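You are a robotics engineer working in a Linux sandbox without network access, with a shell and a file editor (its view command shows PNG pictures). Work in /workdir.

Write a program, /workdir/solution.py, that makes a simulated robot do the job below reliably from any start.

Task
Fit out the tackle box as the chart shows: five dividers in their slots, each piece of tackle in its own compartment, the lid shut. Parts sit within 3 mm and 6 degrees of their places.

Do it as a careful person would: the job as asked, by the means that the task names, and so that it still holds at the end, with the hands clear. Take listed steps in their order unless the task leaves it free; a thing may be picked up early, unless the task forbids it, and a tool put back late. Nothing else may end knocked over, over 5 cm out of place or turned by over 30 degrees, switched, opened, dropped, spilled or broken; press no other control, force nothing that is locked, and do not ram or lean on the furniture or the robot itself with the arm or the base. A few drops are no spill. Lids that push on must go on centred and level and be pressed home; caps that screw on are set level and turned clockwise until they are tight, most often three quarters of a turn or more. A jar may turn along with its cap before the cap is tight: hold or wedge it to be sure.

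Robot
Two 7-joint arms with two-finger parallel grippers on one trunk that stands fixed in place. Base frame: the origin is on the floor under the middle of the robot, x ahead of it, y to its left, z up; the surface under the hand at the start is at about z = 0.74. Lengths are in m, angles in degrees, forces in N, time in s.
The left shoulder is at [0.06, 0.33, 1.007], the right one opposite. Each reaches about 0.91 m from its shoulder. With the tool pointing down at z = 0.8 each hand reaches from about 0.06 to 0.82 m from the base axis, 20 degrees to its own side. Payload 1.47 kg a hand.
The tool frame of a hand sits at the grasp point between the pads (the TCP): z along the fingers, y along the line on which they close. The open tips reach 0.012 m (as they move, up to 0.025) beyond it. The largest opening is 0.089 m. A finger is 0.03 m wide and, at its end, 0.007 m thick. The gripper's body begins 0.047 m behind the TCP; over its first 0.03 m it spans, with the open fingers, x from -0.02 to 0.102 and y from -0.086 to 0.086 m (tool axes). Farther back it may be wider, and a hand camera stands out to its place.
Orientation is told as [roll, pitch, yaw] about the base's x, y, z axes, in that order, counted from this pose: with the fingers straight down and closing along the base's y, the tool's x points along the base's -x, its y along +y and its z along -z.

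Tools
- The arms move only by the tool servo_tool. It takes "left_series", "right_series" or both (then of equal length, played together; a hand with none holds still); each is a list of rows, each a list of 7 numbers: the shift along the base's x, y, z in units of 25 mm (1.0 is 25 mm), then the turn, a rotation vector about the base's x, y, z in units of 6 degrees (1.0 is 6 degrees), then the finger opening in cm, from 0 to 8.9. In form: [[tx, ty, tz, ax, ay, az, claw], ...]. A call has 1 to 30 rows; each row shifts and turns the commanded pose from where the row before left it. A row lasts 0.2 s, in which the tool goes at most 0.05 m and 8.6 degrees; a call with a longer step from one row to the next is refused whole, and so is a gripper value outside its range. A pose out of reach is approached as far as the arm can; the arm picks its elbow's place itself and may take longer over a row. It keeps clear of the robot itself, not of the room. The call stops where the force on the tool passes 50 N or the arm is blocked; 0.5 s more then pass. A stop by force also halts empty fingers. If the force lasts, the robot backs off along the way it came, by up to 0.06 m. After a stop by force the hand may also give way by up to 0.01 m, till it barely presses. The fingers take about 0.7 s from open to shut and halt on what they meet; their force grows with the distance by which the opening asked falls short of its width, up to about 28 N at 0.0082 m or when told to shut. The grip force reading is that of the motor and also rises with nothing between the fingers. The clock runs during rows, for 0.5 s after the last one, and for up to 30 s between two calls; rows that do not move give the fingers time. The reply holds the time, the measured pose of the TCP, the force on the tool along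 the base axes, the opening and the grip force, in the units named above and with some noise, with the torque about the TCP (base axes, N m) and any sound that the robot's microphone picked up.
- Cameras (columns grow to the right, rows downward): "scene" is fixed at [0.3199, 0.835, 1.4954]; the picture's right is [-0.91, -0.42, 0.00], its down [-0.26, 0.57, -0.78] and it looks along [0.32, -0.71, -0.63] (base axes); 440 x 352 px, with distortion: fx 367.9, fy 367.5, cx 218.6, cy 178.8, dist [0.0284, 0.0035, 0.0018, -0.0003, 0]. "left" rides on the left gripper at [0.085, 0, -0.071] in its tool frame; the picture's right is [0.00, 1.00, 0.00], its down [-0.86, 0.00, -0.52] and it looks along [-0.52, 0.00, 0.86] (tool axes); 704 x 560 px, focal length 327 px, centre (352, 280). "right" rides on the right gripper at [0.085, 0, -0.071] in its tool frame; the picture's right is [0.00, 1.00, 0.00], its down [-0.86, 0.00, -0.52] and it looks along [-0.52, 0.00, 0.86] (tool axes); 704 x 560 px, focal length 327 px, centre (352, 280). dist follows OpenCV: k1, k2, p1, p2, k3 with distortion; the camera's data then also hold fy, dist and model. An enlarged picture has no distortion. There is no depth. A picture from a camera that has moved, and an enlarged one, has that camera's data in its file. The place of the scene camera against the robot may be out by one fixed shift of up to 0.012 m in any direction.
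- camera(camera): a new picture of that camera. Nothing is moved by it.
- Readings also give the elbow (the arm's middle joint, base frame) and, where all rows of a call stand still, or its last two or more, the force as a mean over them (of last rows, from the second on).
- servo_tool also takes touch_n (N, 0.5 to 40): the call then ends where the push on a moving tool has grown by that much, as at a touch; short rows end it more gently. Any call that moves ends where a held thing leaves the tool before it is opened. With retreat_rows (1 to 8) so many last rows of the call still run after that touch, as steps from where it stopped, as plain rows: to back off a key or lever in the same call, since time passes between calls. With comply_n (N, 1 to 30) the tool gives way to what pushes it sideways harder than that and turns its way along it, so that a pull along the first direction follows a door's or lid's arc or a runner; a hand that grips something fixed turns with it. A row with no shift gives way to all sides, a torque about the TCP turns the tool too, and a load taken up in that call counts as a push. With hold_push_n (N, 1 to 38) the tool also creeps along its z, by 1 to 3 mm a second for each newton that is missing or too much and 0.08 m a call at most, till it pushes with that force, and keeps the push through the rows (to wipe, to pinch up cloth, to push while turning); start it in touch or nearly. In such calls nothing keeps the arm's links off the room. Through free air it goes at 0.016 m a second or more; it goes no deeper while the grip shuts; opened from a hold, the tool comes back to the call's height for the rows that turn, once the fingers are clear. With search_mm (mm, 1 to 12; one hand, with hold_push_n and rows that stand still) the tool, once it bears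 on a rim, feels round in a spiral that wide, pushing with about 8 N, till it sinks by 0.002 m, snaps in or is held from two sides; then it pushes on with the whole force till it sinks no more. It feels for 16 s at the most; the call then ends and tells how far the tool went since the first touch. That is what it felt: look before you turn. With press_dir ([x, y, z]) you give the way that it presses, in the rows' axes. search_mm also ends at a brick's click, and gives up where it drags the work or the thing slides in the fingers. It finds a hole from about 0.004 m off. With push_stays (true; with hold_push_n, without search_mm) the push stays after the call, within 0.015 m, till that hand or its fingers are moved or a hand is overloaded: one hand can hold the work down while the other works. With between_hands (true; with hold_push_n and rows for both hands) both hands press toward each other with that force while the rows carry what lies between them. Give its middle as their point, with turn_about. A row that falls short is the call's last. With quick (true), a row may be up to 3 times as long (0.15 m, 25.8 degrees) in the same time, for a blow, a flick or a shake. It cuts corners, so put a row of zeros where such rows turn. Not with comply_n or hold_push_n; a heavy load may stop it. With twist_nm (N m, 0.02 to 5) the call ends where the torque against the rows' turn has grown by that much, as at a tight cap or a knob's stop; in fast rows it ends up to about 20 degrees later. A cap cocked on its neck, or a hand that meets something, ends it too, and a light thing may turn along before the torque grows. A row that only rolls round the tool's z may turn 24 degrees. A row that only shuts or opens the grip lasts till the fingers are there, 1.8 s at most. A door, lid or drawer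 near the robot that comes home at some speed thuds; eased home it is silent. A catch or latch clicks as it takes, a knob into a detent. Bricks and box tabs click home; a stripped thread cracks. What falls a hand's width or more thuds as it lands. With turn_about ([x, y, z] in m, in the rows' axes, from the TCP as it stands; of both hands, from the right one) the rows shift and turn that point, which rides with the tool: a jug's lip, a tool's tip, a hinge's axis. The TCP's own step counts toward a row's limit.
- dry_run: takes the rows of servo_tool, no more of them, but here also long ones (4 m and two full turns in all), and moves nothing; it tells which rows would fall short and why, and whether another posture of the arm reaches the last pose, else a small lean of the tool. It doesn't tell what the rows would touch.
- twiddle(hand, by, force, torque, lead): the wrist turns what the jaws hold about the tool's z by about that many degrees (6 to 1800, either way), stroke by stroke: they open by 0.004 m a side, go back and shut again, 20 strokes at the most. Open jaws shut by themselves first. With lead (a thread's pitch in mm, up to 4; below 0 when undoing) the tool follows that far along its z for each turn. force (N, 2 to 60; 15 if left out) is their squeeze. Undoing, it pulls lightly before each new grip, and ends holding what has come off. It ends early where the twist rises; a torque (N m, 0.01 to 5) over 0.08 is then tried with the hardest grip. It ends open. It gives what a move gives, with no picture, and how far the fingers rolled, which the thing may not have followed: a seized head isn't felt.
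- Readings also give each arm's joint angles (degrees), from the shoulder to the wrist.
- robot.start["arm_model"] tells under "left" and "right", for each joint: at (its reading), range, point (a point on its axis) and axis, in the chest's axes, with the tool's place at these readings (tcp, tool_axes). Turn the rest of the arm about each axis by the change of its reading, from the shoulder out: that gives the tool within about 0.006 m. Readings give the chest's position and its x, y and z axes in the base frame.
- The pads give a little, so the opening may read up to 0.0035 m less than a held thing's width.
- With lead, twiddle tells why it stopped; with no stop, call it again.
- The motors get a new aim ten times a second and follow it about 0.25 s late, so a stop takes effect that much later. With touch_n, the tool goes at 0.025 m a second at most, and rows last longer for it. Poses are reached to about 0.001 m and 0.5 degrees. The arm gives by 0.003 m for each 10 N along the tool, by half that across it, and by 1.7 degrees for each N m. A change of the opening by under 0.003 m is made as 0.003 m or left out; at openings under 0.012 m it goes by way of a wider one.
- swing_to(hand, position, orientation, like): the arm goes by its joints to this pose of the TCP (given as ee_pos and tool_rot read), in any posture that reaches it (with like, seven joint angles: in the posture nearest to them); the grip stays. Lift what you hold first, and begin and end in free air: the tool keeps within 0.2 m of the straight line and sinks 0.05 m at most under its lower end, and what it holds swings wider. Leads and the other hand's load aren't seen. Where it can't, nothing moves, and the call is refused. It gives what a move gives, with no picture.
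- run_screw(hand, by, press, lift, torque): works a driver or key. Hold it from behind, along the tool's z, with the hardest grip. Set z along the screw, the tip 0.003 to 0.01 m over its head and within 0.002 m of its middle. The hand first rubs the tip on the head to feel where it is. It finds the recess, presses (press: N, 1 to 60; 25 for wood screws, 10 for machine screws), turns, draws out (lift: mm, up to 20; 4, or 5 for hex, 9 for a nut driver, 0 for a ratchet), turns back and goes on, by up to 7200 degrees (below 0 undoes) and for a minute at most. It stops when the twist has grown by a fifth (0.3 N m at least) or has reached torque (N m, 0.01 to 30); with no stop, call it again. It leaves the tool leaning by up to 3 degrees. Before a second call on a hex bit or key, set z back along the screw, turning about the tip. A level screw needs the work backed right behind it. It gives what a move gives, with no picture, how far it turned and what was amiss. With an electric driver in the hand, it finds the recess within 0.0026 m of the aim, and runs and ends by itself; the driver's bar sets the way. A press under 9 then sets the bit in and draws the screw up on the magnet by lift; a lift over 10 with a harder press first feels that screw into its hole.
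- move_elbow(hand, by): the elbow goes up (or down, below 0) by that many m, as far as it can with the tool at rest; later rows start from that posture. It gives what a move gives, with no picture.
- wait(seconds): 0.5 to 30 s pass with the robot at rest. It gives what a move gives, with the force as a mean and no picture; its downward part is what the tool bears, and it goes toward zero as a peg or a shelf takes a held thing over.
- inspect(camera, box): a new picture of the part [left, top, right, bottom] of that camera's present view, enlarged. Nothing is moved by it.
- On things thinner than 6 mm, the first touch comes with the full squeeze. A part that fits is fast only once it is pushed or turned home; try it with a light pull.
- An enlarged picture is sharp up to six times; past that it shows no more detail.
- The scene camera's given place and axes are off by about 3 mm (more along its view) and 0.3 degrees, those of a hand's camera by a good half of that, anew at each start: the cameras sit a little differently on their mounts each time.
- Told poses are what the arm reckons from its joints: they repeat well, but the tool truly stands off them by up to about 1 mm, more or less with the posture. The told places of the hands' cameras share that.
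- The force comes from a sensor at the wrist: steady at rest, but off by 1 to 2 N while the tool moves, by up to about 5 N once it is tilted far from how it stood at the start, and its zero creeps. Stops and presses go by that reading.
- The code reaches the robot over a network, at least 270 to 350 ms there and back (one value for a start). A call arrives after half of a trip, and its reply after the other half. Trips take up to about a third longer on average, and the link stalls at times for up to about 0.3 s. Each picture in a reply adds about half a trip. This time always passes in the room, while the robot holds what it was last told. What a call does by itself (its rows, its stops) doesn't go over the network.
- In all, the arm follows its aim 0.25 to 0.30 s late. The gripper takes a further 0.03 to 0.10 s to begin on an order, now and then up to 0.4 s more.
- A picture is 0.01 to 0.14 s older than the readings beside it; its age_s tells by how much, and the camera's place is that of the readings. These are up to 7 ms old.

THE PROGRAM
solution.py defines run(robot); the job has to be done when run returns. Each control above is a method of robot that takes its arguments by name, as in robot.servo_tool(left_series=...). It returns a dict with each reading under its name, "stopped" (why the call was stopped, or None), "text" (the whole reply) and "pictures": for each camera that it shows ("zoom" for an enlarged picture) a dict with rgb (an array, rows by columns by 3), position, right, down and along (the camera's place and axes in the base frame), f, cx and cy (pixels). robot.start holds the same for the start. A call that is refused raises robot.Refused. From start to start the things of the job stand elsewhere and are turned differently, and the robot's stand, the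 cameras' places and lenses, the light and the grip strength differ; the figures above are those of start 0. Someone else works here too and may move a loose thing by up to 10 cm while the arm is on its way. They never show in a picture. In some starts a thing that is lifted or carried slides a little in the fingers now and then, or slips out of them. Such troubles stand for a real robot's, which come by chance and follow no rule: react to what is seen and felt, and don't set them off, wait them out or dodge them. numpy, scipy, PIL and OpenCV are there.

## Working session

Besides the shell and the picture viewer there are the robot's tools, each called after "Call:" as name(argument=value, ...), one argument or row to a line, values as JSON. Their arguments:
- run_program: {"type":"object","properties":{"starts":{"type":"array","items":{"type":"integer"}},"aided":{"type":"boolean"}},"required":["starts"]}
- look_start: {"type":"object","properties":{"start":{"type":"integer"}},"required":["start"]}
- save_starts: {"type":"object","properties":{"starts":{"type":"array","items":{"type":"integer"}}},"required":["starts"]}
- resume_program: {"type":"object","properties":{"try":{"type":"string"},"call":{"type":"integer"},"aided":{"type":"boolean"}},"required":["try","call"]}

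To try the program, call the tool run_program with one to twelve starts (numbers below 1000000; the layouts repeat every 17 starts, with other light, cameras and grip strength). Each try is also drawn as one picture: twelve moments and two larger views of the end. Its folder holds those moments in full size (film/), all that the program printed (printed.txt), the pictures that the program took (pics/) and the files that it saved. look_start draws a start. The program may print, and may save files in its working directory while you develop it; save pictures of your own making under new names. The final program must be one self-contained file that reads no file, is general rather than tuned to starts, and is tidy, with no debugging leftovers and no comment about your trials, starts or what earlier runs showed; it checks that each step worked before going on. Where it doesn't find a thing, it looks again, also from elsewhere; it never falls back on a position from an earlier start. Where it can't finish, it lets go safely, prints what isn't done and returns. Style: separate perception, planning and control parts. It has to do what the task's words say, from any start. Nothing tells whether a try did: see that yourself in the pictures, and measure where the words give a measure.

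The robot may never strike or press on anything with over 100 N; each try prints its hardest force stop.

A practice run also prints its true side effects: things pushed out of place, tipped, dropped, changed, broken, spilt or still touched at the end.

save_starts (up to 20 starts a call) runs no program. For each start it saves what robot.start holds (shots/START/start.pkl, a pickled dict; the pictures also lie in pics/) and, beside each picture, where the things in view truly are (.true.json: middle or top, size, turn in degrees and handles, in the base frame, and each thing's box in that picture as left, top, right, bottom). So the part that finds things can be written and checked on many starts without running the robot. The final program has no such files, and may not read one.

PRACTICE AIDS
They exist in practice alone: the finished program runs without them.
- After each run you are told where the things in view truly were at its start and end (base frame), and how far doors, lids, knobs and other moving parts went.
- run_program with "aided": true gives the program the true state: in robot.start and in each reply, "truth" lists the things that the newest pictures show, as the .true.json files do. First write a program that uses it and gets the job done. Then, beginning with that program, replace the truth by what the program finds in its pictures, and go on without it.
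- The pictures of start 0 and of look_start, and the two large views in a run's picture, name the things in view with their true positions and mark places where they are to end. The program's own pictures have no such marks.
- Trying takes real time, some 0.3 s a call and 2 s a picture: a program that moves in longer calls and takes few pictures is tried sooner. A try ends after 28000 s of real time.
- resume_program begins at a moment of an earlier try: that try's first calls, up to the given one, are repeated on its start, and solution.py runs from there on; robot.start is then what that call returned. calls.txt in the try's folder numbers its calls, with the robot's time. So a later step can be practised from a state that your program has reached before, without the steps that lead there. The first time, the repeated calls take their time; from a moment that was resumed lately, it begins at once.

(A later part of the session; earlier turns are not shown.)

```bash
cd /workdir; cat src/p_handle.py src/l_moves.py
```

```text
class Handler:
    """Picks things up, puts them down and works the lid."""

    def __init__(self, scout):
        self.scout, self.mover, self.rig, self.scene = scout, scout.mover, scout.rig, scout.scene
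        self.failed = []

    def choose(self, thing, rests, bearings=()):
        """The best hand, grasp and release for bringing a thing to one of the rests, or None.

        Grasps like one that has failed are left out. With bearings, the other hand is sent to watch the box.
        """
        refused = {hand: [] for hand in self.rig.hands}

        def plans(hand):
            unseen = all(view.side != hand.side for view in thing.views)
            transfers = plan_transfers(hand.reach, thing, rests, self.scene.obstacles(thing))
            for cost, (grasp, release) in islice(transfers, 150):
                if len(refused[hand]) > 7:
                    return
                yield cost + 4 * unseen, hand, grasp, release

        for _, hand, grasp, release in heapq.merge(*map(plans, self.rig.hands), key=lambda plan: plan[0]):
            if any(is_alike(grasp.tool, tool) for tool in self.failed + refused[hand]):
                continue
            self.mover.unwind(hand)
            self.mover.stand_by(hand, grasp.tool, bearings)
            if hand.can_reach(hand.reach.within(grasp.tool.raised(0.1)), grasp.tool, grasp.tool.raised(0.06),
                              release.tool.raised(0.05), release.tool):
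                return hand, grasp, release
            refused[hand].append(grasp.tool)
        return None

    def pick(self, hand, thing, grasp):
        """Takes a thing and lifts it."""
        name, width = thing.kind.name, grasp.load.width
        self.mover.travel(hand, grasp.tool.shifted(-0.065 * grasp.way_in), max(grasp.opening, 0.05))
        planned = thing.pose
        if not self.scout.confirm(hand, thing):
            raise Setback(f"the {name} has moved")
        tool = thing.pose @ planned.inverse() @ grasp.tool
        hand.grip(grasp.opening)
        stopped = hand.move(tool.shifted(-0.03 * grasp.way_in), touch_n=12) or hand.move(tool, step=0.005, touch_n=6)
        blocked = stopped and hand.pose.apart(tool)[0] > 0.003
        if not blocked:
            hand.grip(0.0)
        if blocked or not hand.holds(width):
            hand.grip(grasp.opening)
            hand.move(tool.shifted(-0.06 * grasp.way_in), step=0.02)
            thing.views = ()
            self.failed.append(grasp.tool)
            raise Setback(f"the fingers {'were blocked at' if blocked else 'missed'} the {name}")
        hand.load = grasp.load.slid(hand.pose.inverse() @ tool @ grasp.load.pose, hand.gap)
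        self.scene.things.remove(thing)
        hand.move(hand.pose.shifted(-0.015 * grasp.way_in), hand.pose.shifted(-0.055 * grasp.way_in), step=0.012)
        hand.check_load()

    def best_release(self, hand, rests, like=None):
        """The best release of the load into one of the rests; with like, the tool is turned about as in that one."""
        load = hand.load
        rests = [rest for rest in rests if like is None or (rest.pose @ load.pose.inverse()).apart(like.tool)[1] < 45]
        for _, release in plan_releases(hand.reach, load, rests, self.scene.obstacles()):
            return release
        raise Setback(f"the {load.kind.name} can't be put down as it sits in the fingers")

    def bring_to_box(self, hand, release, bearings):
        """Carries the load to over the front lane, and has the other hand check that the box is still there."""
        hover, box = hover_pose(release.tool, hand.load, 0.024), self.scene.box
        depth = box.local(hover.p)[0] - lane_x(0)
        if (depth > 0.03 and not self.scene.is_over_box(hand.pose.p)) or not self.mover.is_posted(hand.other, bearings):
            self.mover.travel(hand, hover.shifted(-depth * box.R[:, 0]))
            self.mover.post(hand.other, bearings)
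            self.scout.check_box(hand.other)

    def line_up(self, hand, rests_in, release):
        """Holds the load over its place in the box until measuring both no longer changes the release."""
        release = self.best_release(hand, rests_in(self.scene.box), release)
        for _ in range(4):
            hover = hover_pose(release.tool, hand.load, 0.014)
            self.mover.travel(hand, hover)
            measured = self.scout.in_hand(hand)
            hand.check_load()
            release = self.best_release(hand, rests_in(self.scene.box), release)
            shift, angle = hover_pose(release.tool, hand.load, 0.014).apart(hover)
            if shift < 0.005 and angle < 4 and (measured or hand.load.kind is not DIVIDER):
                return release
        raise Setback(f"the {hand.load.kind.name} couldn't be lined up with its place")

    def put_in_box(self, hand, rests_in, release):
        """Lowers the load into its place in the box and lets go; where it catches, tries a little to either side."""
        for aside in (0, 0, 0.001, -0.001):
            release, load = self.line_up(hand, rests_in, release), hand.load
            way = (tilted_entry(release.tool, load, self.scene.box) if load.kind is DIVIDER
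                   else straight_entry(release, load))
            hand.move(*(pose.shifted(aside * self.scene.box.R[:, 0]) for pose in way), step=0.005, touch_n=6)
            hand.check_load()
            short = hand.pose.p[2] - release.tool.p[2]
            if short < 0.003 or (load.kind is not DIVIDER and release.drop + short < GENTLE_DROP):
                self.let_go(hand, load.opening, release.drop + short)
                return
            hand.move(hand.pose.at_height(hover_pose(release.tool, load, 0.014).p[2]), step=0.01)
        raise Setback(f"the {hand.load.kind.name} didn't go in")

    def put_on_table(self, hand, rests):
        release = self.best_release(hand, rests)
        self.mover.travel(hand, release.tool.raised(0.025))
        hand.move(release.tool.raised(-0.001 * (release.drop == 0)), step=0.005, touch_n=4)
        hand.check_load()
        self.let_go(hand, hand.load.width + 0.012, release.drop)

    def put_down_here(self, hand):
        """Lowers the load straight down until it touches, and lets go."""
        tool = hand.pose
        hand.move(tool.raised(TABLE_Z - hand.load.points(tool)[:, 2].min()), step=0.005, touch_n=4)
        self.let_go(hand, hand.load.opening, 0.0)

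    def let_go(self, hand, opening, drop):
        """Opens the fingers and lifts them clear; the load is expected to come to rest that much lower."""
        kind = hand.load.kind
        self.scene.things.append(Sighting(kind, (hand.pose @ hand.load.pose).raised(-drop)))
        hand.load = None
        if kind in SNUG and drop > 0.008:  # Once it has dropped, the fingers have room to come away from the walls.
            hand.grip(max(opening, 0.0248))
            hand.grip(0.0212)
        else:
            hand.grip(opening)
        hand.move(hand.pose.raised(0.01), hand.pose.raised(0.055), step=0.012)

    def drag(self, hand, thing, goals):
        """Presses the shut fingers on a thing and draws it to one of the goals; tells whether there was a way."""
        for goal, way in islice(plan_drags(hand.reach, thing, goals, self.scene.obstacles(thing)), 30):
            if any(is_alike(way[0], tool) for tool in self.failed):
                continue
            self.failed.append(way[0])
            self.mover.make_room(hand, way[0])
            if hand.can_reach(hand.reach.within(way[0].raised(0.1)), way[0], way[-1]):
                break
        else:
            return False
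        self.mover.travel(hand, way[0].raised(0.06), 0.05)
        thing.views = ()
        if not sight_in_place([hand.look()], thing, self.scene.screens(thing)):
            raise Setback(f"the {thing.kind.name} has moved")
        hand.grip(0.0)
        touched = hand.move(way[0].raised(0.03), touch_n=12) or hand.move(way[0].raised(-0.006), step=0.005, touch_n=4)
        height = hand.pose.p[2] - way[0].p[2]
        if touched and height < 0.007:
            hand.move(*(pose.raised(height) for pose in way[1:]), step=0.003, hold_push_n=4)
            thing.pose = goal
        thing.match = 0.0
        hand.move(hand.pose.raised(0.01), hand.pose.raised(0.055), step=0.012)
        return True

    def shut_lid(self):
        """Takes the lid's tab between the open fingers, leads it over and eases it down."""
        scene = self.scene
        options = [(cost, hand, way) for hand in self.rig.hands
                   for cost, way in plan_lid_ways(hand.reach, scene.box, scene.lid)]
        for _, hand, way in sorted(options, key=lambda option: option[0])[:12]:
            entry = way[0][0] @ Pose(np.array([0, 0, -0.05]))
            if hand.can_reach(hand.reach.within(entry.raised(0.03)), *(pose for pose, _ in way[::4]), way[-1][0]):
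                break
        else:
            raise Setback("the lid is out of reach")
        self.mover.travel(hand, entry, way[0][1])
        before = scene.box
        self.scout.watch(hand)
        if scene.box.apart(before)[0] > 0.008:
            raise Setback("the box has moved")
        poses, gaps = [scene.box @ before.inverse() @ pose for pose, _ in way], [gap for _, gap in way]
        stopped = hand.move(poses[0], step=0.006, touch_n=4) or hand.play(poses[1:], gaps[1:], touch_n=10)
        if stopped:
            hand.grip(hand.gap + 0.01)
        hand.move(hand.pose @ Pose(np.array([0, 0, -0.05])), step=0.01)


def is_alike(tool, other):
    shift, angle = tool.apart(other)
    return shift < 0.012 and angle < 12


def hover_pose(tool, load, height):
    """The tool pose raised until both its fingers and its load are that high over the rim."""
    lowest = min(load.points(tool)[:, 2].min(), finger_points(tool, load.width)[:, 2].min())
    return tool.raised(max(RIM_Z + height - lowest, 0.002))


def straight_entry(release, load):
    """Tool poses that lower a piece of tackle. Once the fingers are inside, they give up the margin at their side."""
    length = np.linalg.norm(release.shift)
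    back = release.shift * min(length, 0.0012) / max(length, 1e-6)
    return [hover_pose(release.tool, load, 0.004), release.tool.raised(0.004), release.tool.shifted(-back)]


def tilted_entry(seated, load, box):
    """Tool poses that lead a divider into its slot.

    It fits its lane too closely to go straight in. One corner dips in first, well clear of the front wall, and is
    brought up against that wall; then the divider is turned upright and goes down.
    """
    divider, back, hinge = seated @ load.pose, box.R[:, 0], box.R[:, 1]
    corner = divider.p - DIVIDER.half[0] * back - DIVIDER.half[2] * UP

    def pose(inward, height, tilt):
        return seated.turned_about(corner, -tilt * hinge).shifted(inward * back + (box.p[2] + height - corner[2]) * UP)

    stages = [pose(0.0018, 0.005, 8), pose(0.0018, -0.003, 8), pose(-0.0009, -0.0035, 8), pose(-0.0012, -0.004, 0),
              pose(-0.0005, -0.009, 0)]
    return [stage for stage in stages for _ in range(2)] + [seated.shifted(-0.0005 * back)]


def slide_between(start, end, count=5):
    """Poses that lead from one pose to another by a straight shift and a steady turn."""
    angle = turn_vector(end.R @ start.R.T)
    return [start.turned(angle * part).shifted((end.p - start.p) * part) for part in np.linspace(0, 1, count)]


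def open_places(reach, thing, scene):
    """Costs and poses near by to which a thing can be drawn; those in which it can be gripped are the cheap ones."""
    kind, pose, box = thing.kind, thing.pose, scene.box
    near, is_long = nearby(scene.obstacles(thing), pose.p, 0.3), kind.form == "long"
    ways = pose.yaw + np.array([90, -90, 45, -45, 135, -135, 0, 180] if is_long else range(0, 360, 45))
    goals = [(150 * length + number // 2 * is_long, pose.shifted(length * spin(way)[:, 0]))
             for (number, way), length in product(enumerate(ways), (0.012, 0.025, 0.04))]
    if scene.is_over_box(pose.p):
        aligned = pose.turned(UP * wrap(box.yaw + 90 - pose.yaw, 180)) if is_long else pose
        inward = -wrap(box.local(pose.p)[0], LANE_PITCH)
        goals += [(150 * abs(along), aligned.shifted(box.R @ [inward, along, 0]))
                  for along in (0, -0.005, 0.005, -0.012, 0.012)]
    else:
        goals = [goal for goal in goals if scene.room(np.array([2 * goal[1].p - pose.p]))[0] > 0.01]
    heights = pose.apply(kind.rough_skin)[:, 2]
    upper = kind.rough_skin[heights > heights.min() + 0.002]
    margin = min(clearance(pose.apply(upper), near), 0) - 0.001
    good = 0
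    for cost, goal in sorted(goals, key=lambda goal: goal[0]):
        if good < 3 and (goal.apart(pose)[0] > 0.003 or goal.apart(pose)[1] > 5) and all(
                is_clear(step.apply(upper), near, margin) for step in slide_between(pose, goal)):
            ease = next(plan_grasps(reach, Sighting(kind, goal), near), None)
            good += ease is not None
            yield cost + ease[0] / 2 if ease else 30 - cost, goal


def plan_drags(reach, thing, goals, obstacles):
    """The ways, best first, to draw a thing to one of the goals with the shut fingers pressed on its top.

    Each is the goal and the tool's poses on the way.
    """
    points, near = thing.pose.apply(thing.kind.points), nearby(obstacles, thing.pose.p, 0.3)
    top = points[:, 2].max()
    crest, presses = Pose(np.array([*points[points[:, 2] > top - 0.001, :2].mean(0), top])), []
    yaws = np.arange(0, 360, 45) + (thing.pose.yaw if thing.kind.form == "long" else 0)
    for yaw, pitch, roll in product(yaws, (0, -15, 15, -30, 30), (0, -15, 15)):
        tool = tool_pose(crest.p, yaw, pitch, roll)
        tips = finger_points(tool, 0.0)
        tool = tool.shifted(crest.p - tips[tips[:, 2] < tips[:, 2].min() + 0.0005].mean(0))
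        cost = reach.strain(tool.raised(0.02)) + 2 * lean_cost(tool.R[2, 2]) + 2 * abs(np.sin(np.radians(yaw - yaws[0])))
        presses += [(cost + 300 * abs(aside), tool.shifted(aside * tool.R[:, 0]))
                    for aside in ((0,) if pitch else (0, -0.005, 0.005, -0.01, 0.01))]

    def work_out(tool, goal):
        way = [step @ thing.pose.inverse() @ tool for step in slide_between(thing.pose, goal)]
        if all(is_clear(finger_points(pose, 0.0), near, 0.0005) and is_clear(body_points(pose, 0.0), near, 0.006)
               for pose in [*way, tool.raised(0.012), tool.raised(0.03)]):
            return 0.0, (goal, way)
        return None

    options = [(press[0] + cost, press[1], goal) for press, (cost, goal) in product(presses, goals)]
    return (result for _, result in in_order(options, work_out))


def fork_pose(box, angle, lean, side_lean, yaw, gap, offset):
    """The tool pose with the lid's tab between the fingers, offset from their middle toward the far finger.

    The fingers close across the hinge. They lean forward, toward the box, and sideways about their closing line.
    """
    axes = box.R @ turn([0, -lean, 0]) @ turn([side_lean, 0, 0]) @ spin(yaw) @ FINGERS_DOWN
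    far, forward = box.R @ turn([0, -lean, 0]) @ [1, 0, 0], box.R @ turn([0, -lean, 0]) @ -UP
    tips = np.array([[side * 0.015, 0, tip_reach(gap)] for side in (-1, 1)]) @ axes.T
    leading = tips[np.argmax(tips @ forward)] * min(abs(side_lean) / 20, 0.6) + tips.mean(0) * max(
        1 - abs(side_lean) / 20, 0.4)
    depth = np.interp(angle, (15, 60), (0.009, 0.013)) - ((tips - leading) @ forward).max()
    tab = lid_frame(box, angle).apply([-TAB_END, 0, 0.0015])
    return Pose(tab + depth * forward - offset * far - leading, axes)


def plan_lid_ways(reach, box, angle):
    """Costs and lists of (tool pose, opening) that lead the lid from an angle to shut.

    The far finger draws the lid past the upright; from there on it rests on the near finger.
    """
    angles = [angle, *np.arange(angle, 12, -2.5), *np.arange(12, -2.5, -1.5)]
    for first, last, side, yaw in product((10, 20, 30, 40), (55, 42), (0, 15, 30), (-90, 90)):
        way = []
        for number, now in enumerate(angles):
            lean = np.interp(now, (10, 80, 110), (last, max(first - 10, 15), first))
            gap = np.interp(now, (88, 118), (0.018, 0.085 if first > 15 else 0.06))
            offset = np.interp(now, (66, 76), (-1, 1)) * (gap / 2 - 0.003) - (0.01 if number == 0 else 0)
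            way.append((fork_pose(box, now, lean, -side * reach.sign, yaw, gap, offset), gap))
        if hand_clearance(*way[0], lid_blocks(box, angle)) > 0.003:
            strain = max(reach.strain(pose) for pose, _ in way[::5])
            if strain < np.inf:
                yield strain + first / 6 + side / 6 + (55 - last) / 6, way
```

```bash
cd /workdir; cat src/n_scout.py src/m_control.py
```

```text
class Scout:
    """Moves the cameras about and keeps the scene up to date with what they show."""

    def __init__(self, mover):
        self.mover, self.rig, self.scene = mover, mover.rig, mover.scene
        self.offset = Pose()

    def views_from(self, hand, poses):
        """A view from each of the poses that the hand gets to."""
        for pose in poses:
            try:
                self.mover.travel(hand, hand.reach.within(pose), WIDE_OPEN)
            except Setback:
                continue
            yield hand.look()

    def close_views(self, hand, where, apart_from=None):
        """Views from near by of the point that where() gives, each from another side than the one before."""
        scene, taken = self.scene, []
        while True:
            point, obstacles = where(), scene.obstacles(apart_from)
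            options = [(view[0] + abs(wrap(yaw - hand.wound_yaw)) / 60 + 3 * (yaw in taken), yaw, view[1])
                       for yaw in range(0, 360, 45) if not taken or abs(wrap(yaw - taken[-1])) > 80
                       for view in [close_view(hand.reach, point, yaw, obstacles)] if view]
            options.sort(key=lambda option: option[0])
            taken.append(options[self.mover.travel_to_any(hand, [option[2] for option in options], WIDE_OPEN)][1])
            yield self.check_box(hand)[0] if scene.is_over_box(point, 0.06) else hand.look()

    def hands_for(self, point):
        """The hands, the one that is better placed for a point first."""
        return sorted(self.rig.hands, key=lambda hand: np.linalg.norm(point - hand.reach.shoulder)
                      + 0.4 * min(np.linalg.norm(point - hand.pose.p), 0.4))

    # ---- Box and chart

    def find_box(self):
        for hand in self.rig.hands:
            self.mover.park(hand.other)
            places = ((0.45, 0.06), (0.35, 0.0), (0.55, 0.1), (0.45, 0.3))
            for view in self.views_from(hand, (tool_pose([x, y * hand.sign, 1.05]) for x, y in places)):
                box = find_box(view)
                if box is not None:
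                    self.scene.move_box(box)
                    return
        raise Setback("the box wasn't found")

    def calibrate(self, hand):
        """Learns how the hand's camera sits on its mount, from views of the box at several turns of the wrist."""
        self.mover.park(hand.other)
        for height in (0.17, 0.2, 0.15):
            over = self.scene.box.apply([-0.04, 0.04 * hand.sign, height])
            poses = [tool_pose(over, yaw * hand.sign, pitch) for yaw, pitch in ((0, 0), (60, 10), (130, 0))]
            views = list(self.views_from(hand, poses))
            boxes = [follow_box(view, self.scene.box) for view in views]
            if len(views) == len(poses) and all(box is not None and box.apart(boxes[0])[0] < 0.015 for box in boxes):
                error, box = calibrate_mount(views, boxes)
                if rims_agree(views, box):
                    hand.mount_error = error
                    self.scene.move_box(box)
                    return
            self.scene.move_box(next((box for box in boxes[::-1] if box is not None), self.scene.box))
        raise Setback(f"the {hand.side} camera couldn't be set against the box")

    def chart_views(self, hand):
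        """Views toward the back of the table; one that shows a drawing is followed by one aimed right at it."""
        x, y = self.scene.box.p[:2]
        poses = (tool_pose([max(x - back, 0.38), y + aside * hand.sign, 1.02], yaw * hand.sign, pitch)
                 for back, aside, yaw, pitch in ((0.1, 0.29, 5, -49), (0.15, 0.36, -8, -42), (0.05, 0.24, 18, -54),
                                                 (0.1, 0.29, 40, -45), (0.15, 0.1, -10, -45)))
        for view in self.views_from(hand, poses):
            yield view
            aims = [view.camera.p + view.rays(corners.mean(0)) for corners in drawing_corners(view)]
            yield from self.views_from(hand, (camera_pose(view.camera.p, aim, 16.0) for aim in aims[:1]))

    def read_chart(self):
        charts = (read_chart(view) for hand in self.rig.hands for view in self.chart_views(hand))
        self.scene.chart = next(filter(None, charts), None)
        if self.scene.chart is None:
            raise Setback("the chart couldn't be read")

    def check_box(self, hand):
        """Takes the box's pose from a view of this hand, as it stands; gives the view and that pose, if it shows."""
        view = hand.look()
        box = follow_box(view, self.scene.box)
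        if box is not None:
            self.scene.move_box(box)
        return view, box

    def watch(self, hand, point=None, zoom=1.0):
        """Views of the box, or of a point over it, from a hand and from its partner, in terms of the first one's arm.

        The arms reckon their places slightly differently; the box, which both cameras see, ties them together.
        """
        far_view, far_box = self.check_box(hand.other)
        view, box = self.check_box(hand)
        if box is None and far_box is None:
            raise Setback("the box is out of sight")
        if box is not None and far_box is not None and box.apart(far_box)[0] < 0.008:
            offset = box @ far_box.inverse()
            self.offset = offset if hand is self.rig.left else offset.inverse()
        offset = self.offset if hand is self.rig.left else self.offset.inverse()
        if box is None:
            self.scene.move_box(offset @ far_box)
        if point is not None:
            far_view = hand.other.look(point, zoom)
        far_view.camera = offset @ far_view.camera
        return [far_view, view]

    def views_of_box(self, place):
        """Two close views of a place, given in the box's frame, taken while the box stood still."""
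        scene = self.scene
        for hand in self.hands_for(scene.box.apply(place)):
            views, box = [], scene.box
            try:
                for view in islice(self.close_views(hand, lambda: scene.box.apply(place)), 4):
                    views, box = [*(views if scene.box.apart(box)[0] < 0.005 else []), view], scene.box
                    if len(views) == 2:
                        return views
            except Setback:
                continue
        raise Setback("the box couldn't be looked into")

    def check_slot(self, slot, views=None):
        """Notes whether a divider sits in a slot, from the views if they show it, else from close ones."""
        scene = self.scene
        scene.seated.discard(slot)
        if (views and is_seated(views, divider_seat(scene.box, *slot), scene.screens())
                or is_seated(self.views_of_box([lane_x(slot[0]), slot_y(slot[1]), 0.0]),
                             divider_seat(scene.box, *slot), scene.screens())):
            scene.seated.add(slot)
            scene.things = [thing for thing in scene.things if not scene.is_seated(thing)]

    def review_box(self):
        """Goes over all that should be in the box, and looks closer at whatever isn't plainly there."""
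        scene = self.scene
        views, box = self.views_of_box([0, 0, 0.02]), scene.box
        doubted = [thing for thing in scene.things if scene.is_over_box(thing.pose.p)
                   and not sight_in_place(views, thing, scene.screens(thing))]
        for slot in scene.chart.slots:
            self.check_slot(slot, views if scene.box.apart(box)[0] < 0.004 else None)
        for thing in doubted:
            if thing in scene.things:
                self.inspect(thing)

    def look_at_lid(self):
        for hand in self.rig.hands:
            self.mover.post(hand, (60, 72, 50, 85, 90, 75))
        views = [self.check_box(hand)[0] for hand in self.rig.hands]
        angle = lid_angle(views, self.scene.box)
        if angle is None:
            raise Setback("the lid's tab isn't in sight")
        self.scene.lid = angle

    # ---- Loose things

    def survey(self, hand, kinds, wide=False):
        """Looks over the hand's side of the table for things of these kinds, and for the boards."""
        scene, turn_out = self.scene, 25 * hand.sign
        places = [(0.36, 0.14, 0), (0.36, 0.40, 0), (0.6, 0.40, 0), (0.58, 0.2, 0), (0.62, 0.28, -15)]
        if wide:
            places = [(0.3, 0.02, 0), (0.5, 0.0, 0), (0.6, 0.12, -20), (0.45, 0.28, 0), (0.66, 0.42, -15),
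                      (0.45, 0.55, 0), (0.28, 0.3, 10)]
            turn_out = 60 * hand.sign
        views = list(self.views_from(hand, (tool_pose([x, y * hand.sign, 1.0], turn_out * (1 - abs(pitch) / 20), pitch)
                                            for x, y, pitch in places)))
        if not views:
            raise Setback(f"the {hand.side} hand couldn't look over the table")
        scene.board = find_board(views, BOARD, scene.screens()) or scene.board
        scene.move_rack(find_board(views, RACK, scene.screens()) or scene.rack)
        scene.bare[hand.side] = bare_table(views)
        for kind in kinds:
            self.note_things(views, kind)

    def note_things(self, views, kind):
        """Brings the loose things of a kind up to date with the views."""
        scene = self.scene
        found = [replace(thing, views=()) for thing in search_thing(views, kind, scene.screens())]
        if kind is DIVIDER and scene.rack:
            found = [replace(thing, views=thing.views[-1:])
                     for thing in racked_dividers(views, scene.rack, scene.screens())] + found
        found = [thing for thing in found if thing.match > 0.55 and not scene.is_seated(thing)
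                 and not any(is_part_of(thing, other) for other in scene.things)]
        known = [thing for thing in scene.things_of(kind) if not is_gone(views, thing, scene.screens())]
        count = DIVIDER_COUNT - len(scene.seated) if kind is DIVIDER else 1
        scene.things = [thing for thing in scene.things if thing.kind is not kind] + distinct(found + known)[:count]

    def find(self, kind):
        """A close sighting of the next thing of a kind, looked for over ever more of the table and in the box."""
        scene = self.scene
        hands = self.rig.hands if kind is DIVIDER else self.rig.hands[::-1]
        if scene.stale:
            self.survey(hands[0], [kind] if kind is DIVIDER else [one for one in TACKLE if not scene.is_packed(one)])
            scene.stale = False
        searches = [partial(self.survey, hand, [kind], wide) for wide in (False, True) for hand in hands]
        searches.insert(1, lambda: self.note_things(self.views_of_box([0, 0, 0.02]), kind))
        while searches or scene.things_of(kind):
            thing = min(scene.things_of(kind), key=lambda one: (one.match > 0, one.pose.apart(scene.box)[0]),
                        default=None)
            if thing is None:
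                searches.pop(0)()
            elif thing.views or self.inspect(thing):
                return thing
        raise Lost(f"the {kind.name} wasn't found")

    def inspect(self, thing):
        """Sights a thing closely from two sides, and tells whether it did; else forgets the thing."""
        for hand in self.hands_for(thing.pose.p):
            try:
                if self.sight_closely(hand, thing):
                    return True
                break
            except Setback:
                continue
        self.scene.things.remove(thing)
        return False

    def sight_closely(self, hand, thing):
        scene, views, box = self.scene, [], self.scene.box
        for view in islice(self.close_views(hand, lambda: thing.pose.p, thing), 4):
            views, box = [*(views[-1:] if scene.box.apart(box)[0] < 0.005 else []), view], scene.box
            seen = sight_again(views, thing, scene.screens(thing))
            if seen is None and len(views) > 1:
                views = views[-1:]
                seen = sight_again(views, thing, scene.screens(thing))
            if seen is None:
                continue
            shift = seen.pose.apart(thing.pose)[0]
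            scene.stale |= thing.match > 0 and shift > 0.025
            if len(views) > 1 and shift < 0.04:
                thing.adopt(self.come_to_rest(views, seen, scene.screens(thing)))
                return True
            thing.pose = seen.pose
        return False

    def follow_boards(self, views):
        scene = self.scene
        scene.board = follow_board(views, BOARD, scene.board, scene.screens())
        scene.move_rack(follow_board(views, RACK, scene.rack, scene.screens()))

    def come_to_rest(self, views, seen, screens):
        """A sighting, refined by what the thing stands in or lies on."""
        scene = self.scene
        self.follow_boards(views)
        if seen.kind is DIVIDER and scene.rack and seen.pose.apart(scene.rack)[0] < 0.11:
            for racked in racked_dividers(views, scene.rack, scene.screens()):
                if racked.pose.apart(seen.pose)[0] < 0.018 and racked.match > seen.match - 0.12:
                    return racked
        return settle(views, seen, scene.levels(seen), screens)

    def confirm(self, hand, thing):
        """Refines a sighting by a view from where the hand stands; tells whether the thing is still just there."""
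        scene, expected = self.scene, thing.pose
        view = self.check_box(hand)[0] if scene.is_over_box(expected.p) else hand.look()
        if scene.is_racked(thing):
            self.follow_boards([view])
        now = sight_in_place([view], thing, scene.screens(thing))
        if now is None:
            thing.views = ()
            return False
        if not scene.is_racked(thing):
            unmoved = now.pose.apart(expected)[0] < 0.0035
            views = [earlier for earlier in thing.views[-2:] if unmoved and earlier.side == hand.side]
            thing.adopt(fit_lying([*views, view], thing.kind, thing.pose, scene.screens(thing)))
        return thing.pose.apart(expected)[0] < 0.012

    def in_hand(self, hand):
        """Measures the box, and how the load sits between the fingers; tells whether the load showed clearly."""
        load, tool = hand.load, hand.pose
        views = self.watch(hand, (tool @ load.pose).p, 3.0 if load.kind is DIVIDER else 2.0)
        seen = sight_held(views, load.kind, tool @ load.pose, tool.R, self.scene.screens())
        held = tool.inverse() @ seen.pose
        hand.load = Load(load.kind, held, hand.gap) if load.kind is DIVIDER else load.slid(held, hand.gap)
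        return seen.match > 0.5


# ======================================================================================================================
# Control
# ======================================================================================================================

ROW_SHIFT, ROW_TURN, MAX_ROWS = 0.025, 6.0, 30
HOME_JOINTS = [-20.0, -30.0, 0.0, 139.0, 0.0, 71.0, -160.0]


class Setback(Exception):
    """A step that didn't work out; the job goes on from what is seen next."""


class Lost(Setback):
    """A thing that was looked for everywhere."""


class Rig:
    """The robot with its latest readings and its two hands."""

    def __init__(self, robot):
        self.robot = robot
        self.readings = dict(robot.start)
        self.hands = self.left, self.right = Hand(self, "left"), Hand(self, "right")

    def call(self, control, **arguments):
        try:
            reply = getattr(self.robot, control)(**arguments)
        except self.robot.Refused as refusal:
            raise Setback(f"{control} was refused: {refusal}") from refusal
        if control != "dry_run":
            self.readings.update(reply)
        return reply


class Hand:
    """One arm with its gripper and camera."""

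    def __init__(self, rig, side):
        self.rig, self.side = rig, side
        self.sign = 1 if side == "left" else -1
        self.reach = Reach.of(rig.readings, side)
        self.first_picture = rig.readings["pictures"].get(side) or self.picture()
        self.white = white_point(self.first_picture)
        self.mount_error = Pose()
        self.asked_gap = WIDE_OPEN
        self.load = None

    def reading(self, name):
        return self.rig.readings[f"{self.side}_{name}"]

    @property
    def other(self):
        return self.rig.right if self is self.rig.left else self.rig.left

    @property
    def pose(self):
        angles = Rotation.from_euler("xyz", self.reading("tool_rot"), degrees=True)
        return Pose(np.array(self.reading("ee_pos"), float), angles.as_matrix() @ FINGERS_DOWN)

    @property
    def gap(self):
        return float(self.reading("finger_gap"))

    @property
    def blocks(self):
        return hand_blocks(self.pose, self.gap)

    @property
    def wound_yaw(self):
        """The tool's yaw, counted on through full turns as the last joint counts it."""
        expected = heading(self.pose.p - self.reading("elbow")) + self.sign * (180 + self.reading("joint angles")[6])
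        return expected + wrap(lean_and_yaw(self.pose.R)[1] - expected)

    def picture(self):
        return self.rig.call("camera", camera=self.side)["pictures"][self.side]

    def look(self, at=None, zoom=1.0):
        """A new view; with a zoom, of the part of the picture round a point."""
        if at is None:
            picture = self.picture()
        else:
            size = np.array(self.first_picture["rgb"].shape[1::-1])
            local = (self.pose @ CAMERA).local(at)
            middle = local[:2] / local[2] * self.first_picture["f"] + size / 2
            corner = np.clip(middle - size / zoom / 2, 0, size - size / zoom)
            box = [int(value) for value in (*corner, *(corner + size / zoom))]
            picture = self.rig.call("inspect", camera=self.side, box=box)["pictures"]["zoom"]
        return View(picture, self.side, self.mount_error, self.white, self.blocks + self.other.blocks)

    def rows(self, poses, gaps):
        return [[*map(float, (end.p - start.p) / ROW_SHIFT), *map(float, turn_vector(end.R @ start.R.T) / ROW_TURN),
                 100 * float(min(gap, WIDE_OPEN))] for start, end, gap in zip([self.pose, *poses], poses, gaps)]

    def play(self, poses, gaps, **options):
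        """Goes through the poses, one a row; gives why it was stopped, or None."""
        for first in range(0, len(poses), MAX_ROWS):
            rows = self.rows(poses[first:first + MAX_ROWS], gaps[first:first + MAX_ROWS])
            self.asked_gap = rows[-1][-1] / 100
            reply = self.rig.call("servo_tool", **{f"{self.side}_series": rows}, **options)
            if reply["stopped"] or self.pose.apart(poses[first + len(rows) - 1])[0] > 0.008:
                return reply["stopped"] or "the arm fell short"
        return None

    def move(self, *goals, gap=None, step=0.04, **options):
        poses = self.reach.sweep(self.pose, self.wound_yaw, goals, step, min(7.5, step * 400))
        return self.play(poses, [self.asked_gap if gap is None else gap] * len(poses), **options)

    def grip(self, gap):
        self.play([self.pose], [gap])

    def can_reach(self, *goals):
        poses = self.reach.sweep(self.pose, self.wound_yaw, goals, 0.3, 60.0)
        reply = self.rig.call("dry_run", **{f"{self.side}_series": self.rows(poses, [self.asked_gap] * len(poses))})
        return "fall short" not in reply["text"]

    def holds(self, width):
        """Whether the shut fingers have stopped on a thing of about that width."""
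        return max(0.6 * width - 0.002, 0.0012) < self.gap < width + 0.006

    def check_load(self):
        if self.load is not None and not self.holds(self.load.width):
            raise Setback(f"the {self.load.kind.name} slipped out")


class Mover:
    """Takes the hands from place to place round what stands on the table."""

    def __init__(self, rig, scene):
        self.rig, self.scene = rig, scene

    def route(self, hand, goal, gap):
        obstacles = self.scene.obstacles() + [block.grown(0.015) for block in hand.other.blocks]
        return plan_route(hand.reach, hand.pose, hand.wound_yaw, goal, max(gap, hand.gap), obstacles, hand.load)

    def travel(self, hand, goal, gap=None):
        gap = hand.asked_gap if gap is None else gap
        self.make_room(hand, goal)
        for _ in range(2):
            route = self.route(hand, goal, gap)
            stopped = hand.move(*route, gap=gap) if route else "it has no free way"
            hand.check_load()
            shift, angle = hand.pose.apart(goal)
            if shift < 0.004 and angle < 3:
                return
            if hand.other.load is None and not self.is_parked(hand.other):
                self.park(hand.other)
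        raise Setback(f"the {hand.side} hand didn't arrive: {stopped}")

    def travel_to_any(self, hand, goals, gap):
        """Goes to the first of the goals that the arm can reach, and gives its number."""
        for number, goal in enumerate(goals):
            self.make_room(hand, goal)
            route = self.route(hand, goal, gap)
            if route and hand.can_reach(*route):
                self.travel(hand, goal, gap)
                return number
        raise Setback(f"the {hand.side} hand can't get where it should")

    @staticmethod
    def is_in_the_way(other, hand, goal):
        """Whether the other hand, at a pose, would hinder a hand at its goal."""
        return (hand.sign * (other.p[1] - goal.p[1]) > -0.08
                or hand_clearance(goal, WIDE_OPEN, hand_blocks(other, WIDE_OPEN), 0.06) < 0.05)

    def make_room(self, hand, goal):
        if hand.other.load is None and self.is_in_the_way(hand.other.pose, hand, goal):
            self.park(hand.other)

    @staticmethod
    def home(hand):
        return tool_pose([0.36, 0.46 * hand.sign, 1.0], 40 * hand.sign)

    def is_parked(self, hand):
        return hand.pose.apart(self.home(hand))[0] < 0.02

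    def park(self, hand):
        if not self.is_parked(hand):
            route = self.route(hand, self.home(hand), hand.asked_gap) or [hand.pose.raised(0.1), self.home(hand)]
            hand.move(*route)

    def unwind(self, hand):
        """Brings the elbow back over the arm's line, from which it drifts until the shoulder's joint is at its end."""
        if abs(hand.reading("joint angles")[2]) > 55 and hand.load is None:
            self.park(hand)
            if self.is_parked(hand):
                self.rig.call("swing_to", hand=hand.side, position=list(hand.reading("ee_pos")),
                              orientation=list(hand.reading("tool_rot")), like=HOME_JOINTS)

    def is_posted(self, hand, bearings):
        return any(hand.pose.apart(post)[0] < 0.04 for post in watch_posts(self.scene.box, hand.sign, bearings))

    def post(self, hand, bearings):
        """Brings a hand to where its camera watches the box."""
        if not self.is_posted(hand, bearings):
            self.travel_to_any(hand, watch_posts(self.scene.box, hand.sign, bearings), WIDE_OPEN)

    def stand_by(self, hand, goal, bearings):
        """Has the other hand watch the box, or park if it would hinder this hand's way to a goal there."""
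        posts = watch_posts(self.scene.box, hand.other.sign, bearings)
        if posts and not self.is_in_the_way(posts[0], hand, goal):
            self.post(hand.other, bearings)
        else:
            self.park(hand.other)
```

```bash
cd /workdir; cat dev/hooks.py; tail -70 runs/029_start17*/log.txt | cut -c1-200
```

```text
# ---- dev hooks
import pickle as _pk, time as _tm, traceback as _tb
_S=dict(n=0,truth={},job=None,t0=_tm.time(),div=[],log=open('log.txt','w'),stops=0)
_KEY={'minnow':'minnow','pencil':'pencil','crank':'crank','popper':'popper','sinker':'sinker','bead tub':'tub','float':'float','leader spool':'spool','divider':'yellow divider'}
def _log(*a):
    print('[%d %.0fs]'%(_S['n'],_S['job'].rig.readings['t'] if _S['job'] else 0),*a,file=_S['log'],flush=True)
_print=print
def print(*a,**k):
    if 'file' not in k: _print('[%d]'%_S['n'],*[str(x)[:150] for x in a]); _log('PRINT',*a)
    else: _print(*a,**k)
_call=Rig.call
def _c(self,control,**a):
    _S['n']+=1
    if _S['n']==_S.get('limit',1150): raise KeyboardInterrupt
    r=_call(self,control,**a)
    if r.get('truth') and control in('camera','inspect'):
        _S['last']=r['truth']
    extra=[l[:160] for l in r['text'].split('\n') if control=='servo_tool' and not l.startswith(('left_','right_','chest','t:')) and 'joints allow' not in l and l.strip()]
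    if extra: _log('  reply',str(extra)[:130])
    if control=='dry_run' and 'fall short' in r['text']: _log('  dry',r['text'][:200].replace('\n',' '))
    if control=='swing_to': _log('unwound',a['hand'],_v(r[a['hand']+'_joint angles']))
    return r
Rig.call=_c
_look=Hand.look
def _l(self,at=None,zoom=1.0):
    v=_look(self,at,zoom); sc=_S['job'].scene; v.n=_S['n']; v.truth=_S.get('last')
    if _S.get('keep',True):
        _pk.dump(dict(pic=dict(rgb=(v.rgb*self.white*255).round().astype(np.uint8),position=v.camera.p,right=v.camera.R[:,0],down=v.camera.R[:,1],along=v.camera.R[:,2],f=v.focal,cx=v.centre[0]+.5,cy=v.centre[1]+.5),white=self.white,hands=[(b.pose.p,b.pose.R,b.half) for b in v.hands],truth=v.truth,box=sc.box and (sc.box.p,sc.box.R),side=self.side,seated=set(sc.seated),things=[(t.kind.name,t.pose.p,t.pose.R,t.match) for t in sc.things],tool=(self.pose.p,self.pose.R),load=self.load and (self.load.kind.name,self.load.pose.p,self.load.pose.R,self.load.width),board=sc.board and (sc.board.p,sc.board.R),rack=sc.rack and (sc.rack.p,sc.rack.R)),open('v%03d.pkl'%v.n,'wb'))
    return v
Hand.look=_l
def _tr(kind,p):
    c=[t for t in (_S.get('last') or []) if _KEY[kind.name] in t['name']]
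    return min(c,key=lambda t:np.linalg.norm(np.array(t['centre'])-p)) if c else None
def _v(a): return ','.join('%.0f'%x for x in a)
def _err(kind,pose):
    t=_tr(kind,pose.p); tilt=angle_between(pose.R[:,2],UP)
    if not t: return 'at %s y%.0f t%.0f'%(_v(pose.p*1000),pose.yaw,tilt)
    return 'err %s yaw %.0f tilt %.0f/%s'%(_v((pose.p-t['centre'])*1000),wrap(pose.yaw-t['yaw']-(90 if kind is DIVIDER else 180),180 if kind is DIVIDER else 360) if kind.form!='round' else 0,tilt,t['tilt'])
def _wrap(cls,name,after=None,before=None):
    f=getattr(cls,name); static=isinstance(cls.__dict__[name],staticmethod)
    def g(*a,**k):
        if before: before(*a,**k)
        t=_tm.time(); r=f(*a,**k); _S['dt']=_tm.time()-t
        if after: after(r,*a,**k)
        return r
    setattr(cls,name,staticmethod(g) if static else g)
def _t(p): return '%s y%.0f l%.0f'%(_v(p.p*1000),lean_and_yaw(p.R)[1],angle_between(p.R[:,2],-UP))
def _inbox(s,t):
    if t.kind is DIVIDER or not s.scene.is_over_box(t.pose.p): return ''
    c=s.scene.chart.compartments[t.kind]; return 'OFF %s y%.0f'%(_v((s.scene.box.local(t.pose.p)-c.middle)[:2]*1000),wrap(t.pose.yaw-s.scene.box.yaw-90))
_wrap(Scout,'inspect',lambda r,s,t:_log('inspect',r,t.kind.name,'m%.2f'%t.match,_err(t.kind,t.pose),_inbox(s,t),[v.n for v in t.views]))
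_wrap(Scout,'confirm',lambda r,s,h,t:_log('confirm',r,'m%.2f %s'%(t.match,_err(t.kind,t.pose))))
_wrap(Scout,'in_hand',lambda r,s,h:_log('in_hand',r,_err(h.load.kind,h.pose@h.load.pose),'moved %.1fmm %.1fdeg'%(1000*_S['held'].apart(h.load.pose)[0],_S['held'].apart(h.load.pose)[1]),'gap',h.gap),lambda s,h:_S.update(held=h.load.pose))
_wrap(Scout,'survey',lambda r,s,h,k,w=False:_log('survey',h.side,w,' '.join('%s %.2f'%(t.kind.name[:3],t.match) for t in s.scene.things if t.kind in k),'board',s.scene.board and _v(s.scene.board.p*1000),'rack',s.scene.rack and _v(s.scene.rack.p*1000)))
_wrap(Scout,'calibrate',lambda r,s,h:_log('cal',h.side,h.mount_error.p.round(4),turn_vector(h.mount_error.R).round(2),s.scene.box.p.round(4),round(s.scene.box.yaw,1)))
_wrap(Scout,'read_chart',lambda r,s:_log('chart',s.scene.chart.slots,[(c.lane,c.left,c.head) for c in s.scene.chart.compartments.values()]))
_wrap(Scout,'check_slot',lambda r,s,sl,v=None:_log('slot',sl,sl in s.scene.seated,_err(DIVIDER,divider_seat(s.scene.box,*sl))))
_wrap(Handler,'choose',lambda r,s,t,re,b=():_log('choose',t.kind.name,'%.0fs'%_S['dt'],r and '%s %s open %.0f/%.1f -> %s drop %.0f shift %.0f'%(r[0].side,_t(r[1].tool),1000*r[1].opening,1000*r[1].load.width,_t(r[2].tool),1000*r[2].drop,1000*np.linalg.norm(r[2].shift))))
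_wrap(Handler,'pick',lambda r,s,h,t,g:_log('picked gap',h.gap))
_wrap(Handler,'drag',lambda r,s,h,t,g:(print if r else _log)('drag',t.kind.name,r,len(g),_t(h.pose),'%.0fs'%_S['dt']))
_wrap(Handler,'put_on_table',lambda r,s,h,t:print('set down',s.scene.things[-1].kind.name,_v(s.scene.things[-1].pose.p*1000)))
_wrap(Handler,'let_go',None,lambda s,h,o,d:_log('let go',_t(h.pose),'drop %.0f'%(1000*d),'F',h.reading('ft_force')))
_gr=Hand.grip
def _g(self,gap):
    g=self.gap; _gr(self,gap)
    if _S.get('letting'): _log('   grip',g,'ask %.4f'%gap,'->',self.gap)
Hand.grip=_g
_wrap(Handler,'let_go',lambda r,s,h,o,d:(_S.update(letting=0),_log('   lifted F',h.reading('ft_force'))),lambda *a:_S.update(letting=1))
_wrap(Scout,'look_at_lid',lambda r,s:_log('lid',s.scene.lid,[t.get('now') for t in _S.get('last') or [] if 'lid' in t['name']]))
_mb=Scene.move_box
def _m(self,box):
    if self.box is not None and self.box.apart(box)[0]>0.006: print('box moved',_v((box.p-self.box.p)*1000))
    _mb(self,box)
Scene.move_box=_m
_att=Job.attempt
def _a(self,step,*a):
    def g(*a):
        try: return step(*a)
        except (ValueError,cv2.error): _print(_tb.format_exc()[-700:]); raise
    return _att(self,g,*a)
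Job.attempt=_a
def _verdict(job):
    T={}
    for cam in ('scene','left','right'):
        for t in job.rig.call('camera',camera=cam).get('truth') or []: T[t['name'],str(t['centre'])]=t
    T=list(T.values()); b=[t for t in T if t['name']=='tackle box']
    if not b: return
    box=level_pose(*b[0]['centre'][:2],RIM_Z,b[0]['yaw']+90); out=[]
    for k,c in job.scene.chart.compartments.items():
        for t in T:
            if _KEY[k.name] in t['name']:
                d=(box.local(t['centre'])-c.middle)*1000; out.append('%s %.0f,%.0f,%.0f%s t%d'%(k.name[:3],d[0],d[1],d[2]+33-1000*k.half[2],' y%d'%wrap(t['yaw']+180-box.yaw-90) if k.form=='long' else '',t['tilt']))
    _print('END',' | '.join(out),'lid',[t['now'] for t in T if 'lid' in t['name']])
def _main(job): job.do()
def run(robot):
    job=_S['job']=Job(robot)
    try:
        _main(job)
    except (Exception,KeyboardInterrupt): _print(_tb.format_exc()[-900:])
    finally:
        if job.scene.chart: _verdict(job)
        job.finish()
        _print('calls',_S['n'],'t',job.rig.readings['t'],'real %.0f'%(_tm.time()-_S['t0']))
[219 408s] picked gap 0.022
[225 414s] in_hand True err -1,2,-0 yaw 1 tilt 0/1 moved 0.0mm 0.0deg gap 0.022
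[226 419s] let go 632,60,780 y86 l0 drop 9 F [0.5, -0.5, 0.1]
[227 421s]    grip 0.022 ask 0.0248 -> 0.0231
[228 423s]    grip 0.0231 ask 0.0212 -> 0.022
[229 424s]    lifted F [0.3, -0.5, 0.1]
[237 441s] inspect True crank m0.81 err -0,-2,-0 yaw 1 tilt 0/0 OFF -2,0 y-0 [234, 237]
[244 455s] inspect True popper m0.89 err 1,1,0 yaw -0 tilt 0/0  [240, 244]
[247 470s] unwound right -22,-30,-2,139,-0,70,-163
[250 476s] choose popper 6s right 547,-424,768 y-178 l10 open 15/10.3 -> 626,-54,772 y-94 l3 drop 0 shift 4
[252 481s] confirm True m0.90 err 0,1,0 yaw -0 tilt 0/0
[257 491s] picked gap 0.0108
[263 496s] in_hand True err -0,1,-0 yaw -1 tilt 7/7 moved 0.0mm 0.0deg gap 0.0108
[264 501s] let go 625,-52,772 y-94 l3 drop -0 F [1.0, -0.3, 0.5]
[265 503s]    grip 0.0108 ask 0.0130 -> 0.0133
[266 505s]    lifted F [0.7, -0.5, 0.0]
[272 511s] inspect True popper m0.80 err -2,-2,-0 yaw -2 tilt 0/0 OFF 0,0 y-2 [269, 272]
[278 520s] inspect True sinker m0.85 err -1,1,1 yaw 0 tilt 0/0  [275, 278]
[279 520s] choose sinker 1s right 632,-354,783 y150 l0 open 40/22.3 -> 621,-89,784 y86 l0 drop 10 shift 0
[281 526s] confirm True m0.85 err -1,2,1 yaw 0 tilt 0/0
[286 536s] picked gap 0.0224
[292 541s] in_hand True err -0,1,0 yaw 0 tilt 0/0 moved 0.0mm 0.0deg gap 0.0224
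[293 546s] let go 620,-89,784 y86 l1 drop 9 F [0.7, -0.6, -0.6]
[294 547s]    grip 0.0224 ask 0.0248 -> 0.0237
[295 549s]    grip 0.0237 ask 0.0212 -> 0.0216
[296 551s]    lifted F [0.9, -0.5, -0.1]
[302 558s] inspect True sinker m0.62 err -2,5,0 yaw 0 tilt 0/0 OFF -2,2 y-2 [299, 302]
[308 568s] inspect True bead tub m0.89 err -1,1,0 yaw 0 tilt 0/0  [305, 308]
[309 568s] choose bead tub 1s right 514,-373,794 y-135 l0 open 44/26.0 -> 580,105,797 y86 l0 drop 10 shift 0
[311 573s] confirm True m0.90 err -1,1,0 yaw 0 tilt 0/0
[316 583s] picked gap 0.0252
[322 598s] in_hand True err -0,1,-1 yaw 0 tilt 0/1 moved 0.0mm 0.0deg gap 0.0252
[323 602s] let go 581,104,797 y86 l0 drop 11 F [0.7, -0.5, 0.3]
[324 604s]    grip 0.0252 ask 0.0274 -> 0.0272
[325 606s]    lifted F [1.1, -0.4, 0.2]
[331 612s] inspect True bead tub m0.86 err -2,0,5 yaw 0 tilt 12/0 OFF -0,-0 y-1 [328, 331]
[337 623s] inspect True float m0.79 err -0,-0,-0 yaw 0 tilt 7/19  [334, 337]
[341 636s] choose float 4s right 757,-197,770 y-66 l10 open 35/17.3 -> 576,31,774 y85 l3 drop 0 shift 0
[343 642s] confirm True m0.79 err -1,2,-0 yaw 0 tilt 7/19
[348 652s] picked gap 0.0175
[353 661s] in_hand True err -2,-0,-1 yaw -0 tilt 10/13 moved 0.0mm 0.0deg gap 0.0175
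[354 666s] let go 577,31,776 y86 l3 drop 1 F [0.9, -0.3, 0.6]
[355 667s]    grip 0.0175 ask 0.0197 -> 0.0192
[356 669s]    lifted F [1.1, -0.5, 0.4]
[363 681s] inspect True float m0.77 err -1,-1,-1 yaw -0 tilt 7/19 OFF -2,0 y-4 [359, 363]
[371 704s] inspect True leader spool m0.89 err -1,2,0 yaw 0 tilt 0/0  [367, 371]
[372 704s] choose leader spool 1s right 686,-172,782 y-180 l0 open 60/42.0 -> 569,-67,774 y-4 l0 drop 0 shift 0
[374 712s] confirm True m0.91 err -1,2,0 yaw 0 tilt 0/0
[379 723s] picked gap 0.0416
[383 729s] in_hand True err -1,1,0 yaw 0 tilt 0/0 moved 0.0mm 0.0deg gap 0.0416
[384 734s] let go 569,-66,774 y-5 l0 drop 1 F [1.3, -0.5, 0.6]
[385 736s]    grip 0.0416 ask 0.0438 -> 0.0436
[386 737s]    lifted F [1.0, -0.2, 0.5]
[393 750s] inspect True leader spool m0.85 err -1,2,-0 yaw 0 tilt 0/0 OFF -0,1 y-89 [389, 393]
[400 763s] slot (0, 1) True err -2,1,-0 yaw -0 tilt 0/0
[400 763s] slot (0, 4) True err -0,0,-0 yaw -0 tilt 0/0
[400 763s] slot (1, 2) True err -2,0,-0 yaw -0 tilt 0/0
[400 763s] slot (1, 5) True err -0,1,-0 yaw 1 tilt 0/0
[400 763s] slot (2, 3) True err -2,1,-0 yaw -0 tilt 0/0
[405 776s] lid 125.0 []
[417 813s] lid 125.0 []
[419 813s] lid 125.0 []
[431 851s] lid 124.5 []
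[433 851s] lid 124.5 []
[445 888s] lid 124.5 []
[447 888s] lid 124.5 []
[459 925s] lid 124.5 []
[461 925s] lid 125.0 []
[473 963s] lid 124.5 []
[480 986s] PRINT Not done: the lid.
```

```bash
cd /workdir; d=$(ls -d runs/029_start17*); ls $d | head -30; sed -n 400,420p $d/calls.txt | cut -c1-260; grep -n "dry" $d/log.txt | tail -5
```

```text
calls.txt
film
film.png
log.txt
pics
printed.txt
solution.py
v003.pkl
v005.pkl
v007.pkl
v009.pkl
v011.pkl
v013.pkl
v015.pkl
v017.pkl
v019.pkl
v021.pkl
v024.pkl
v026.pkl
v028.pkl
v030.pkl
v032.pkl
v034.pkl
v036.pkl
v038.pkl
v044.pkl
v051.pkl
v053.pkl
v054.pkl
v055.pkl
400 763.2 s camera
401 764.5 s dry_run
402 771.5 s servo_tool
403 775.8 s servo_tool
404 776.1 s camera
405 776.6 s camera
406 777.7 s dry_run
407 781.4 s servo_tool
408 781.7 s camera
409 782.3 s camera
410 787.8 s servo_tool
411 797.7 s servo_tool
412 805.7 s servo_tool
413 807.5 s servo_tool
414 807.9 s dry_run
415 812.9 s servo_tool
416 813.2 s camera
417 813.8 s camera
418 814.3 s camera
419 814.9 s camera
420 816.0 s dry_run
```

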